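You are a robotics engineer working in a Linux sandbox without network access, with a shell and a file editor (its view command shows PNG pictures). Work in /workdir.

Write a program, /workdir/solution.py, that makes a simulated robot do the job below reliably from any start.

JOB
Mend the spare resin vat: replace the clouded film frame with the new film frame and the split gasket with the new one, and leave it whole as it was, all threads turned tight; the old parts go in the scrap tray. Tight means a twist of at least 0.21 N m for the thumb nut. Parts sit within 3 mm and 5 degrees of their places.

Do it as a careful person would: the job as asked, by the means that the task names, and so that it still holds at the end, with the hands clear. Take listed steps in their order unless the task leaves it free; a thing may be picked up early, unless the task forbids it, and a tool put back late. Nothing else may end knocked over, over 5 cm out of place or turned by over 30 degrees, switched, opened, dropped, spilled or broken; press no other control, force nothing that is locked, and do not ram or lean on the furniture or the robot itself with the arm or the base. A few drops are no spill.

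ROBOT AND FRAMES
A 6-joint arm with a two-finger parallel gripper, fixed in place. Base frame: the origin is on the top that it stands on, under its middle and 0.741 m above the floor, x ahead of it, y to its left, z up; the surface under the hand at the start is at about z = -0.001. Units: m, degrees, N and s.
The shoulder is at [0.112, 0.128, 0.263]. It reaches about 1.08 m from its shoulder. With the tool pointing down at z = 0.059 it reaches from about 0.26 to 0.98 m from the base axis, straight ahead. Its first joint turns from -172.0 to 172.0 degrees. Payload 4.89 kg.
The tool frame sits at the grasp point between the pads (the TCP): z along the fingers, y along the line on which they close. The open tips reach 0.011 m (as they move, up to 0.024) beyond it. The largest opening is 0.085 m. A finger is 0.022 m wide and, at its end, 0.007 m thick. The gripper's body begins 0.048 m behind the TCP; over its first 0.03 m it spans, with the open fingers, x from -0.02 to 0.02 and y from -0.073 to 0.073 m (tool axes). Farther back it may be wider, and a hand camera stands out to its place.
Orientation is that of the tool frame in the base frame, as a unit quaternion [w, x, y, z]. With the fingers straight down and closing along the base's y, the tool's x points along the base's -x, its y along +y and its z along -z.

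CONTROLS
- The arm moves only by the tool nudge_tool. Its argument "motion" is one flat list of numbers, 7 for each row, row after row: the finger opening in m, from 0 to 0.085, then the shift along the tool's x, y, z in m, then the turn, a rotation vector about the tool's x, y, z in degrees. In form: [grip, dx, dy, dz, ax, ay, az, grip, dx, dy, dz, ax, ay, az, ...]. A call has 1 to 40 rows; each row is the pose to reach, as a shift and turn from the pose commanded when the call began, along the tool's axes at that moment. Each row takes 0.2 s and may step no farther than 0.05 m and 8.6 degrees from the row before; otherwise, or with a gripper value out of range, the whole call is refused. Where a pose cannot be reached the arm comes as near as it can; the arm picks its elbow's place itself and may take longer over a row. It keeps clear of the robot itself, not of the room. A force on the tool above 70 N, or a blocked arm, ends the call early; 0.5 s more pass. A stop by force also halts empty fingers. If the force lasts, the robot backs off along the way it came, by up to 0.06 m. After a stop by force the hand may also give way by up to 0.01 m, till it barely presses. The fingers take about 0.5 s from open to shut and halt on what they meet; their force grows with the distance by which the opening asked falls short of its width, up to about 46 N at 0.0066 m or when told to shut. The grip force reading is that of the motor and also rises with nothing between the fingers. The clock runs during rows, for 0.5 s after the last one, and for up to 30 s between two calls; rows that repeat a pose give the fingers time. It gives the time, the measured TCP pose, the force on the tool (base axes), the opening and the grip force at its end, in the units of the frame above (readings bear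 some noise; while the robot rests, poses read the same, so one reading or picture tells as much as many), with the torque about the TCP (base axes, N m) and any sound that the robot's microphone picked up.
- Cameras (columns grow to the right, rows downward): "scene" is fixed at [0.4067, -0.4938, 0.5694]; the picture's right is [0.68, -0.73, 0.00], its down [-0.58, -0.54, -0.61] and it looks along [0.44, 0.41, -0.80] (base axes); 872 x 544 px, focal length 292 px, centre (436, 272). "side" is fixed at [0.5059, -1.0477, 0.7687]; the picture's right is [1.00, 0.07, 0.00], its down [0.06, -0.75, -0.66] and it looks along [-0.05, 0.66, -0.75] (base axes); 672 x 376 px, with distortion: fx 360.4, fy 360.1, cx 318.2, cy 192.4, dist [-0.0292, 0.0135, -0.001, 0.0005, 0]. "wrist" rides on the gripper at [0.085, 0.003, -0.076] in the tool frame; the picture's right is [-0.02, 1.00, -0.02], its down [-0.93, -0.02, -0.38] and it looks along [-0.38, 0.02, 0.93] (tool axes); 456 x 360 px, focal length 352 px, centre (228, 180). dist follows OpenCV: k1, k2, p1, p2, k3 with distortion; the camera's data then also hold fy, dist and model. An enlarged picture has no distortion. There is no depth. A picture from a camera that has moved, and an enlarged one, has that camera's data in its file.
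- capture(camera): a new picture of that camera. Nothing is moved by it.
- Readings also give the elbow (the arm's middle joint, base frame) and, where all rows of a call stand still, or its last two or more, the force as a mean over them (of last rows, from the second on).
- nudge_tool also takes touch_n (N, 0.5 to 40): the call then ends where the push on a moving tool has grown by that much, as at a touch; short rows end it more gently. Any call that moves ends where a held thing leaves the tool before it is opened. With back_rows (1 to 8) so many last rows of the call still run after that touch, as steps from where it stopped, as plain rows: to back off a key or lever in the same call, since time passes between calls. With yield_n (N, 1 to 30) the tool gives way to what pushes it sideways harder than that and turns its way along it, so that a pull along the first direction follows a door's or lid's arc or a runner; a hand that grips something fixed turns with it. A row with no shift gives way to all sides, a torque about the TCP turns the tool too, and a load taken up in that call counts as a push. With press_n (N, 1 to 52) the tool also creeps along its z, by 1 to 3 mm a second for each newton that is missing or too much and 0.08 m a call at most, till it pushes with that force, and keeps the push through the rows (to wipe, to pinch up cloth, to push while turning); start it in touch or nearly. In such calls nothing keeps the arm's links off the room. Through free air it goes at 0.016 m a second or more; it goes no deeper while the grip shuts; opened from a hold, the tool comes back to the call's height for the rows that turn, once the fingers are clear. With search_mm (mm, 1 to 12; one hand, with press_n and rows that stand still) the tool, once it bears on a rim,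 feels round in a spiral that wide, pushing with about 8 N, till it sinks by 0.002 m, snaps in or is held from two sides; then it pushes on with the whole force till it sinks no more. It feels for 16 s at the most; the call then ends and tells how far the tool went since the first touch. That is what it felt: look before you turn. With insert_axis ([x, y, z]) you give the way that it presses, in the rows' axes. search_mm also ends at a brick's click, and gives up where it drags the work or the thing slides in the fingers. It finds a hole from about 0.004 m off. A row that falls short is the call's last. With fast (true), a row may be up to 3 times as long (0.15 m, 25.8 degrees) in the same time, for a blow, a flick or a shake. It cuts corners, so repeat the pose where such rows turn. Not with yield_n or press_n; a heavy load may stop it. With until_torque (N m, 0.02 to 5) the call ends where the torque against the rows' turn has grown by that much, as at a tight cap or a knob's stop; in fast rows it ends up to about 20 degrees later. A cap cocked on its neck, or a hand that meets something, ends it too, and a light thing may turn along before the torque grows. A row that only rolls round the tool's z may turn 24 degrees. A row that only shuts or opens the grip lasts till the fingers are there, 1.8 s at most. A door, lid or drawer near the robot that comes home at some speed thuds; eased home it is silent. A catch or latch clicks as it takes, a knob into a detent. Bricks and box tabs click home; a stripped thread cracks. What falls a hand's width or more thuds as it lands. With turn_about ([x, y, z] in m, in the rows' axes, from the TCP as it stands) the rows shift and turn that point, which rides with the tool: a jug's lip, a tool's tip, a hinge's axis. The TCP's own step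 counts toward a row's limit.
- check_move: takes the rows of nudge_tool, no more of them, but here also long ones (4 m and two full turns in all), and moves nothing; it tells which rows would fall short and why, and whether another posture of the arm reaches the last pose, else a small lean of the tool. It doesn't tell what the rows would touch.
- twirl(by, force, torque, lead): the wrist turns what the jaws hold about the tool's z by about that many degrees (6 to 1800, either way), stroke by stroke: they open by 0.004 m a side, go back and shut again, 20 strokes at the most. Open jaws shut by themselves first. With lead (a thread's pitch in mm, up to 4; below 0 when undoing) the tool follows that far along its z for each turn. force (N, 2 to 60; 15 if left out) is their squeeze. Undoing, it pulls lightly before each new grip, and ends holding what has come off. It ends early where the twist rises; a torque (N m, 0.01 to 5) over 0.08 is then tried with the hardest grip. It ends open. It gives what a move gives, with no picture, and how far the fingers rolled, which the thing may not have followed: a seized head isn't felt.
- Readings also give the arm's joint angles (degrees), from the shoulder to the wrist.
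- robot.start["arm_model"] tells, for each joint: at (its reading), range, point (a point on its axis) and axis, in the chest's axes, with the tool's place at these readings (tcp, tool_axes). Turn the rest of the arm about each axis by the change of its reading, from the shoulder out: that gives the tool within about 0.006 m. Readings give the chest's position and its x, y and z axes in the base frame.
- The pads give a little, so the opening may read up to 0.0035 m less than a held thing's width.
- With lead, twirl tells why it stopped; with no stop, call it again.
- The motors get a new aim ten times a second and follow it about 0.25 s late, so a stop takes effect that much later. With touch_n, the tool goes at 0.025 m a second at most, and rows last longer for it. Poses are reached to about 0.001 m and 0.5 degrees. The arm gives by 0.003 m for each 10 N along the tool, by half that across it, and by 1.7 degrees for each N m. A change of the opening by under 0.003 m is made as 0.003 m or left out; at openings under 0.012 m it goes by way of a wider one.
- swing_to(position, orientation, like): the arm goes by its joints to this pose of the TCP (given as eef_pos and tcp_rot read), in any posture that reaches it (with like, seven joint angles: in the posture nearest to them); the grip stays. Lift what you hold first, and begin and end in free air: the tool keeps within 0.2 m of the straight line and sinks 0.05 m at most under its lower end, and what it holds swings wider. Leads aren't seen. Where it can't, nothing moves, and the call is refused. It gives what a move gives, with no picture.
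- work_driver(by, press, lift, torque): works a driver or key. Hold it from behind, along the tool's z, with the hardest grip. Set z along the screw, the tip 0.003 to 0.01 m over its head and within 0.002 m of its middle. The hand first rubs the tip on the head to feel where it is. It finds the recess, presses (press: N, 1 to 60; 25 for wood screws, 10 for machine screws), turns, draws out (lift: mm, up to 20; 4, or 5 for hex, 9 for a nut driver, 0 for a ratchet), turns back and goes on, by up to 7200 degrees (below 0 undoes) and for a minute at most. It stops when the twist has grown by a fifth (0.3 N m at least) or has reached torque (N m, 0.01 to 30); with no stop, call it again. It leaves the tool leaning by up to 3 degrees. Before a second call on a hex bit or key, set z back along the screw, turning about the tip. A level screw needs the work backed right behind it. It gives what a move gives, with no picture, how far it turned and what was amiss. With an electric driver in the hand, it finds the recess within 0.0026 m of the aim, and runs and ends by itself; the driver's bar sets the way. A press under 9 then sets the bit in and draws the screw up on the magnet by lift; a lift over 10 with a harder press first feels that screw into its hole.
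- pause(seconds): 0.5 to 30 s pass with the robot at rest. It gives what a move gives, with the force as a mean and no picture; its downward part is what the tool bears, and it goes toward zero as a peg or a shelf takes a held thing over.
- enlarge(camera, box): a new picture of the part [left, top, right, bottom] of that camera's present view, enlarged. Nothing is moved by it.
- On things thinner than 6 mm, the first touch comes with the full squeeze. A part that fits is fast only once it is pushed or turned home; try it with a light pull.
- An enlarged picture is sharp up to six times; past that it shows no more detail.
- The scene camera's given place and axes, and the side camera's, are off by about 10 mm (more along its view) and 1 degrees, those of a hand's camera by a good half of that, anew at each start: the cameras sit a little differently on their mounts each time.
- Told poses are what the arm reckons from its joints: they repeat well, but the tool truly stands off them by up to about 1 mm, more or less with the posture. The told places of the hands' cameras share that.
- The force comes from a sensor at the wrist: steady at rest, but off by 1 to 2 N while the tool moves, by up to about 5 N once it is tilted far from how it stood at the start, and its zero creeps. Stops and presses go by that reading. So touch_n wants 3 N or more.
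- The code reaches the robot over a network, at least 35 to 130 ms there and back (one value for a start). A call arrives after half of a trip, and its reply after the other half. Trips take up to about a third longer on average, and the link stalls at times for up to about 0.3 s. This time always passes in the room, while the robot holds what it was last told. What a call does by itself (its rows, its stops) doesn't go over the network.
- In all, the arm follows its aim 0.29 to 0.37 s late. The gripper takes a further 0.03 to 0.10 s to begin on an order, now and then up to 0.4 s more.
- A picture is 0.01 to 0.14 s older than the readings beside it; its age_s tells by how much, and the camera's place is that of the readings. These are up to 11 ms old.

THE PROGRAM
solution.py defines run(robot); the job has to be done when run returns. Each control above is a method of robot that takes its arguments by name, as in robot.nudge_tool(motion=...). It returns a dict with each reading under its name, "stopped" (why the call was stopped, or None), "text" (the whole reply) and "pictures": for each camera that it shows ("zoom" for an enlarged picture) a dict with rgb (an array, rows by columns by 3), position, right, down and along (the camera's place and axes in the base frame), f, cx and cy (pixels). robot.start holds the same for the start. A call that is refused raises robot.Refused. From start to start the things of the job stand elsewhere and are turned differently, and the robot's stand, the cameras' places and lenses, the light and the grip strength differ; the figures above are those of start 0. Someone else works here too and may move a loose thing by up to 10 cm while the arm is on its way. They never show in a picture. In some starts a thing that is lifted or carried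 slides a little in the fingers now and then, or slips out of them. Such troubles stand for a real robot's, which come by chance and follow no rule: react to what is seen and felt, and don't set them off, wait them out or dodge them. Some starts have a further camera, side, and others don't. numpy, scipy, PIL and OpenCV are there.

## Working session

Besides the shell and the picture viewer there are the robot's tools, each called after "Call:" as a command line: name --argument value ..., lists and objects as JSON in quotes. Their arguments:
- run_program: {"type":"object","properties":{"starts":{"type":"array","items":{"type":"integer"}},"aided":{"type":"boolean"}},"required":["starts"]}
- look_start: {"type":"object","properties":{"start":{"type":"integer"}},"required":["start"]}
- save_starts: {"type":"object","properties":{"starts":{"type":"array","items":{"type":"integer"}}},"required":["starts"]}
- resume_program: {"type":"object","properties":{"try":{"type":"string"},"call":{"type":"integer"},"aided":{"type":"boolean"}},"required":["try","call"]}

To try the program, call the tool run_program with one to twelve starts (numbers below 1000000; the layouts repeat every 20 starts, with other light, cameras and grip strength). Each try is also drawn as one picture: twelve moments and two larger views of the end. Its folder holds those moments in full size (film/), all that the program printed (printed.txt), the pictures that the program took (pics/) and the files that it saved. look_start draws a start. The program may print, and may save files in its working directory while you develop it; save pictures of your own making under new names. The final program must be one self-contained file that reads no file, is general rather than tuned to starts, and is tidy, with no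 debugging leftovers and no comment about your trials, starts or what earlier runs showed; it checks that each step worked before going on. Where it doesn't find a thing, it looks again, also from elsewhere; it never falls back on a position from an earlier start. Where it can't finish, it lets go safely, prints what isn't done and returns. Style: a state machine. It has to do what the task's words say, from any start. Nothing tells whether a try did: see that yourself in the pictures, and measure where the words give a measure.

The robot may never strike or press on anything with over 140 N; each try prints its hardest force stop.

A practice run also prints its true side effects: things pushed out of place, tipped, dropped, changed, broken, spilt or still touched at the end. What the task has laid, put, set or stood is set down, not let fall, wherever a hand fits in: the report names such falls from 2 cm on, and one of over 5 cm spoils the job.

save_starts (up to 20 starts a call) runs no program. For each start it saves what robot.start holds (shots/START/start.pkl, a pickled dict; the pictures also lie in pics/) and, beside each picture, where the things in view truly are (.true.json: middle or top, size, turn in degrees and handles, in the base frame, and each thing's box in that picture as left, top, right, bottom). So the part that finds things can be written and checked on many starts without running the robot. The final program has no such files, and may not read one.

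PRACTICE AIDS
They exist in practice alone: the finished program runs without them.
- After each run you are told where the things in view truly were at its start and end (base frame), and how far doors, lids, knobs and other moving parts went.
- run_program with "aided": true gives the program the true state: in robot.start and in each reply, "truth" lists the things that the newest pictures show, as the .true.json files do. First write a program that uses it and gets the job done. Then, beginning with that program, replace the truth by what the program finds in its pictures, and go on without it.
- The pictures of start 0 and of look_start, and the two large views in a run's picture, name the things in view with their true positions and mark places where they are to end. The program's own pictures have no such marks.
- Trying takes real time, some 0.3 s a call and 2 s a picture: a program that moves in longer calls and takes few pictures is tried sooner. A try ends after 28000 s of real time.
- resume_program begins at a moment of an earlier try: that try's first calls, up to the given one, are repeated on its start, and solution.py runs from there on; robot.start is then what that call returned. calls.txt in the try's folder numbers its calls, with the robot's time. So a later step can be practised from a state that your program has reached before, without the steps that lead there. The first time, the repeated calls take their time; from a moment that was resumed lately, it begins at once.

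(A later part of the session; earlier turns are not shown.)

View /workdir/tmp/m.png

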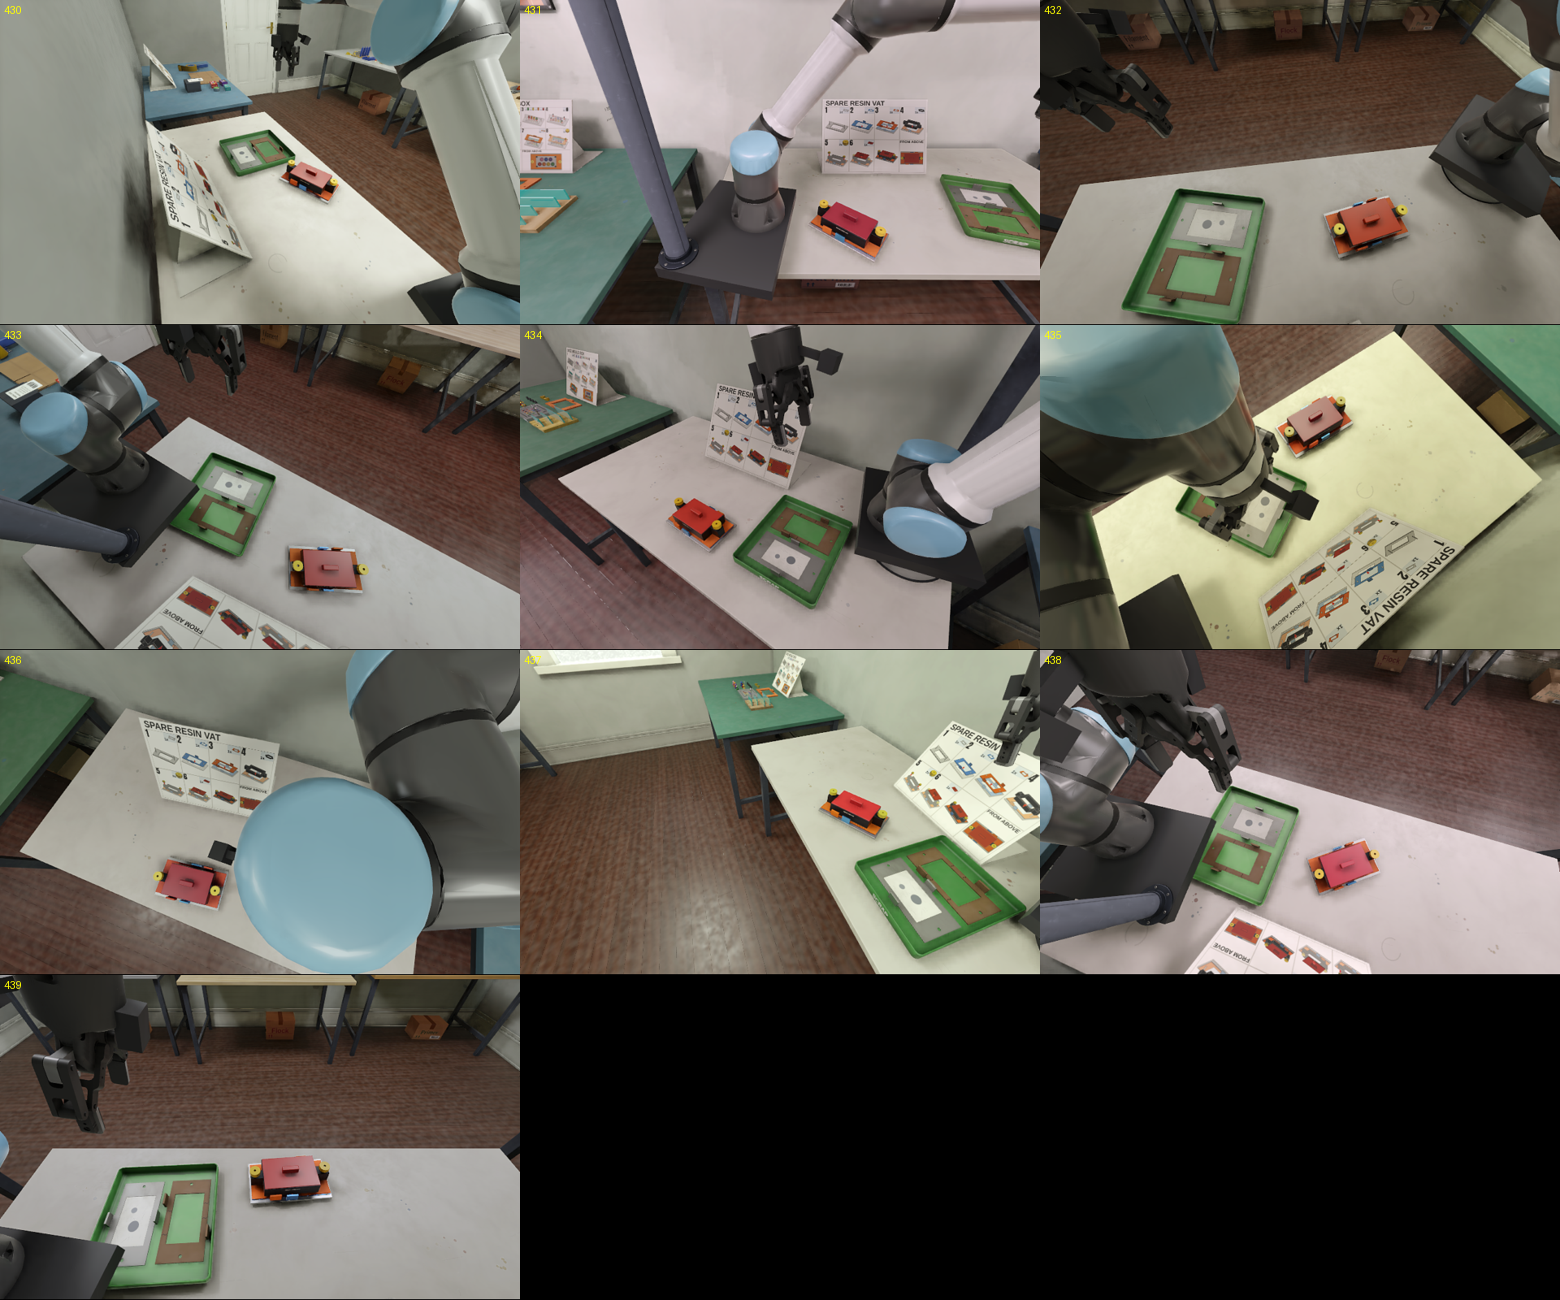

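```bash
cd /workdir && cmp solution.py runs/080_start430/solution.py && echo "solution.py = tested version" && cat > tmp/sheet.py <<'EOF'
import sys, glob, os
from PIL import Image, ImageDraw
run, first, out = sys.argv[1], int(sys.argv[2]), sys.argv[3]
calls=[l.split() for l in open(f'runs/{run}/calls.txt') if 'capture' in l]
pics=sorted([p for p in glob.glob(f'runs/{run}/pics/*.png') if not os.path.basename(p).startswith('000')],key=lambda f:int(os.path.basename(f).split('_')[0]))
n=min(len(calls),len(pics)); print(run, len(calls), len(pics))
sel=list(zip(calls[-n:],pics[-n:]))[first:]
cols=10; w,h=182,144
M=Image.new('RGB',(w*cols,h*((len(sel)+cols-1)//cols)))
for k,(c,p) in enumerate(sel):
    i=Image.open(p).convert('RGB').resize((w,h)); ImageDraw.Draw(i).text((3,3),c[0]+' '+c[1],fill=(255,0,255)); M.paste(i,(k%cols*w,k//cols*h))
M.save(out)
EOF
python3 tmp/sheet.py 080_start435 22 tmp/s435.png; python3 tmp/sheet.py 079_start423 22 tmp/s423.png
```

```text
solution.py = tested version
080_start435 127 127
079_start423 114 114
```

View /workdir/tmp/s435.png

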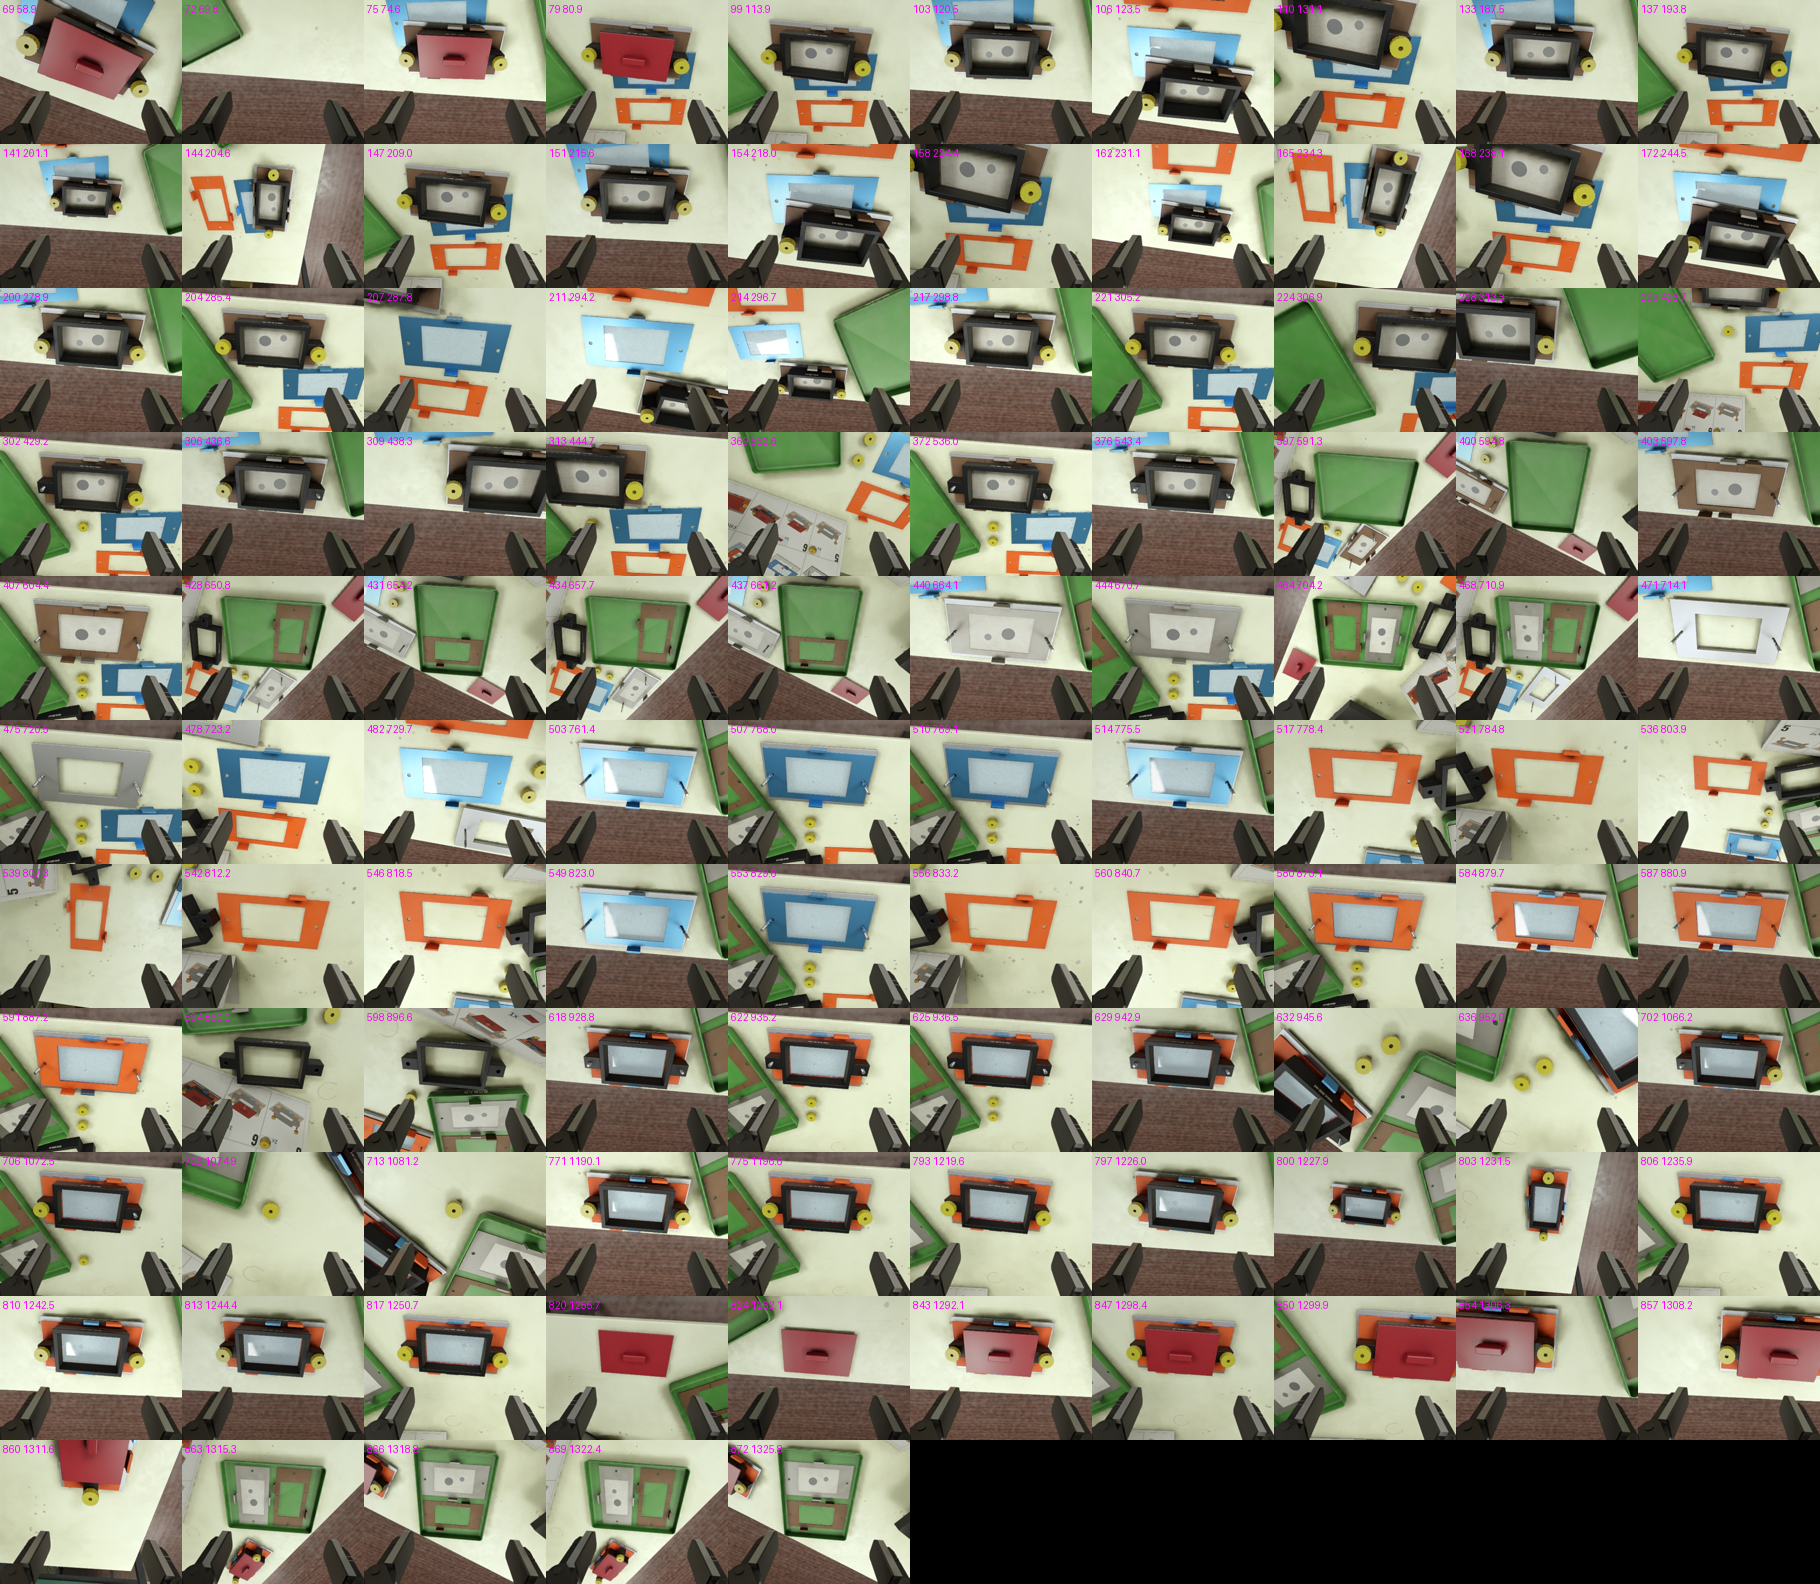

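View /workdir/tmp/s423.png

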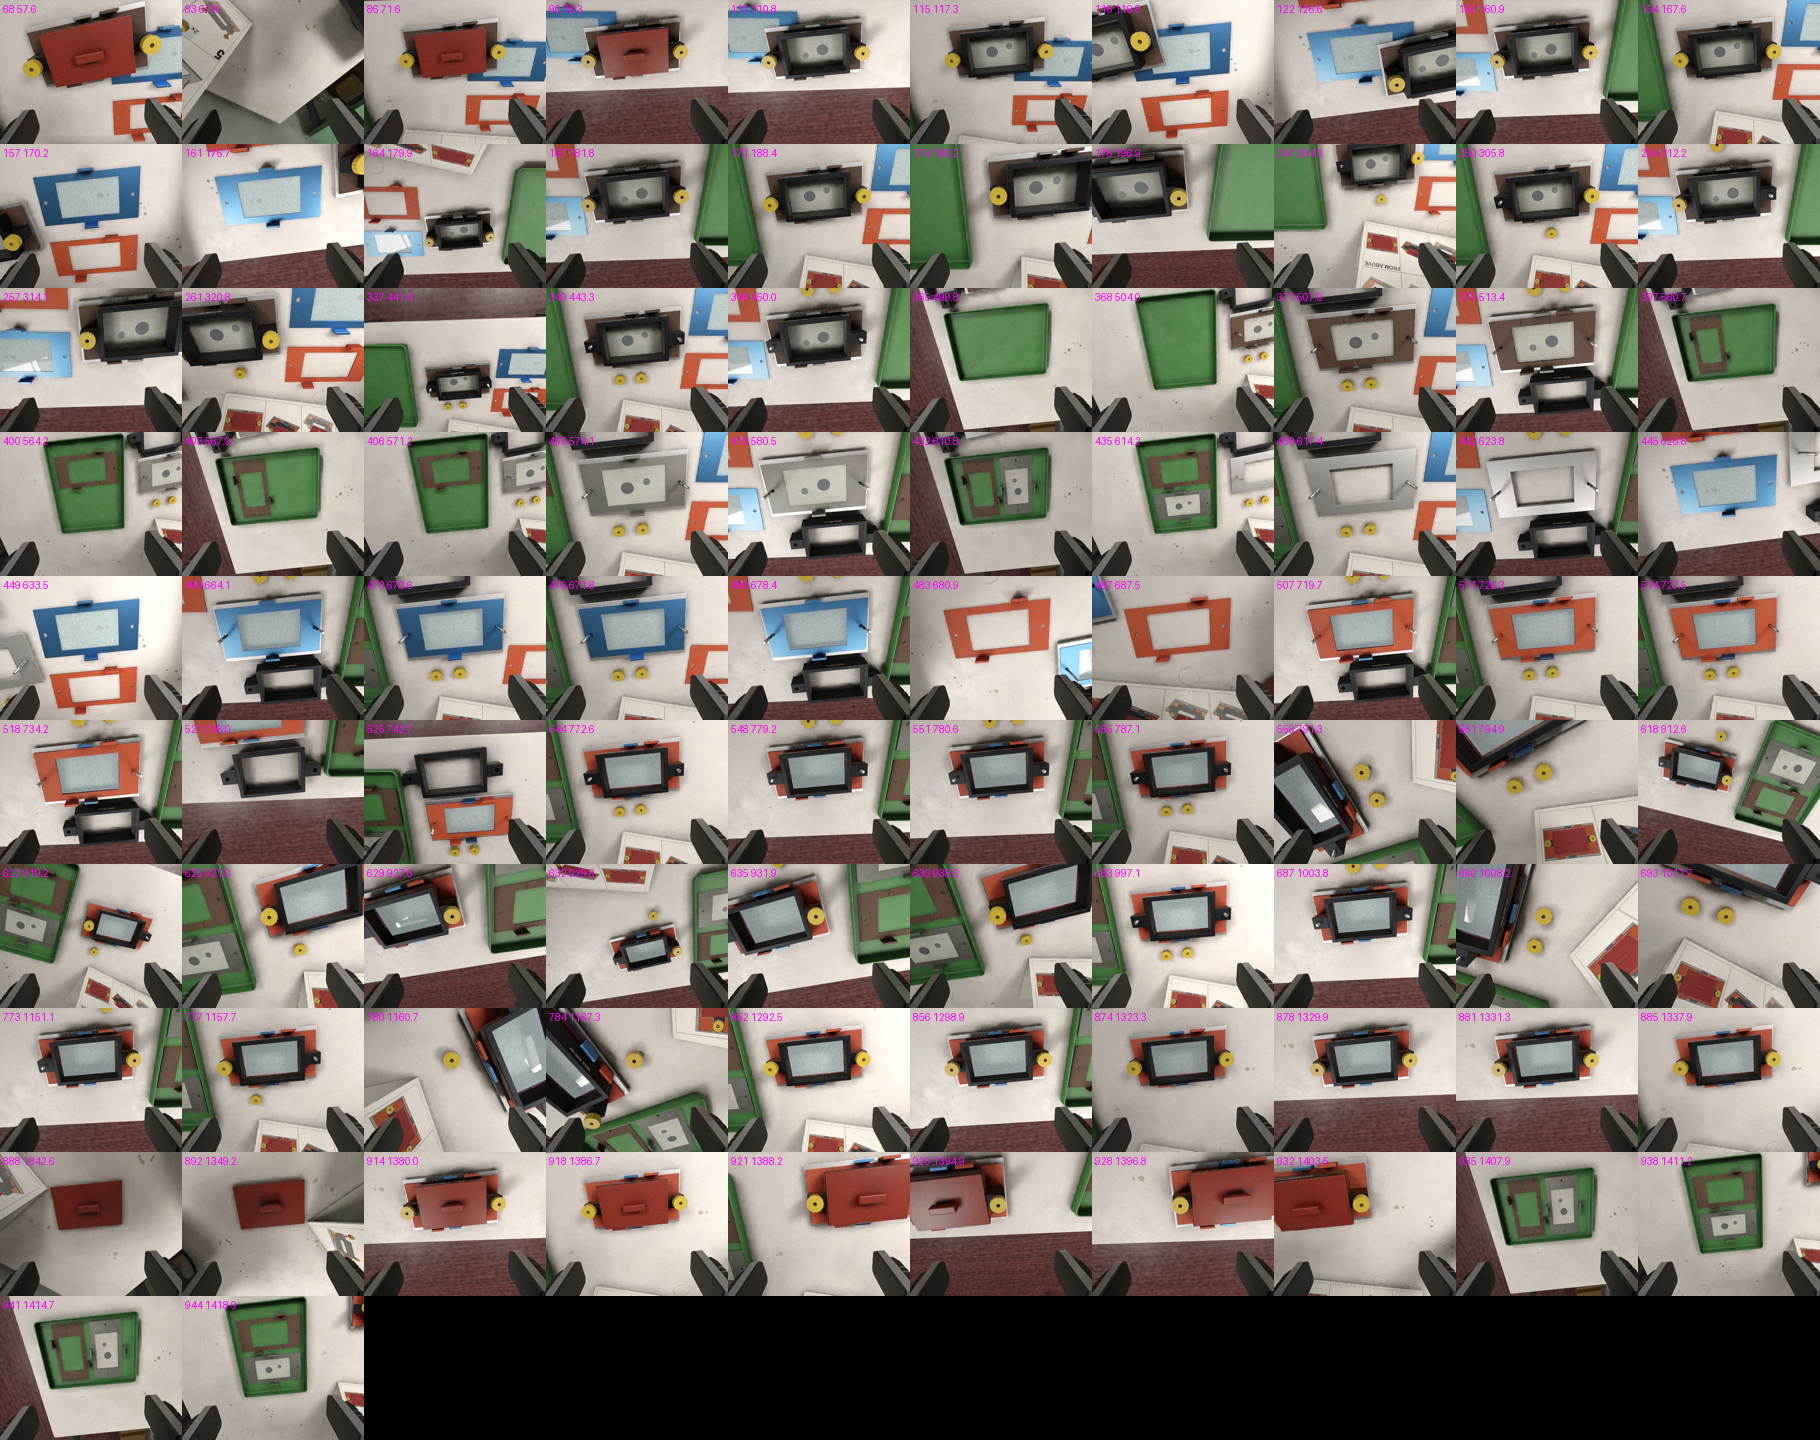

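```bash
cd /workdir && cmp solution.py runs/080_start439/solution.py && cmp solution.py runs/079_start420/solution.py && echo "solution.py = version of the last 20 tries" && python3 -m py_compile solution.py && echo compiles; grep -nE 'open\(|pickle|truth|np\.load|imread|imwrite|print\(|TODO|debug|import os|import sys' solution.py
```

```text
solution.py = version of the last 20 tries
compiles
1372:            print("The vat is mended.")
1416:        print(f"Stopped: {self.setbacks[-1]}. Not done: {', '.join(state.value for state in undone)}.")
```

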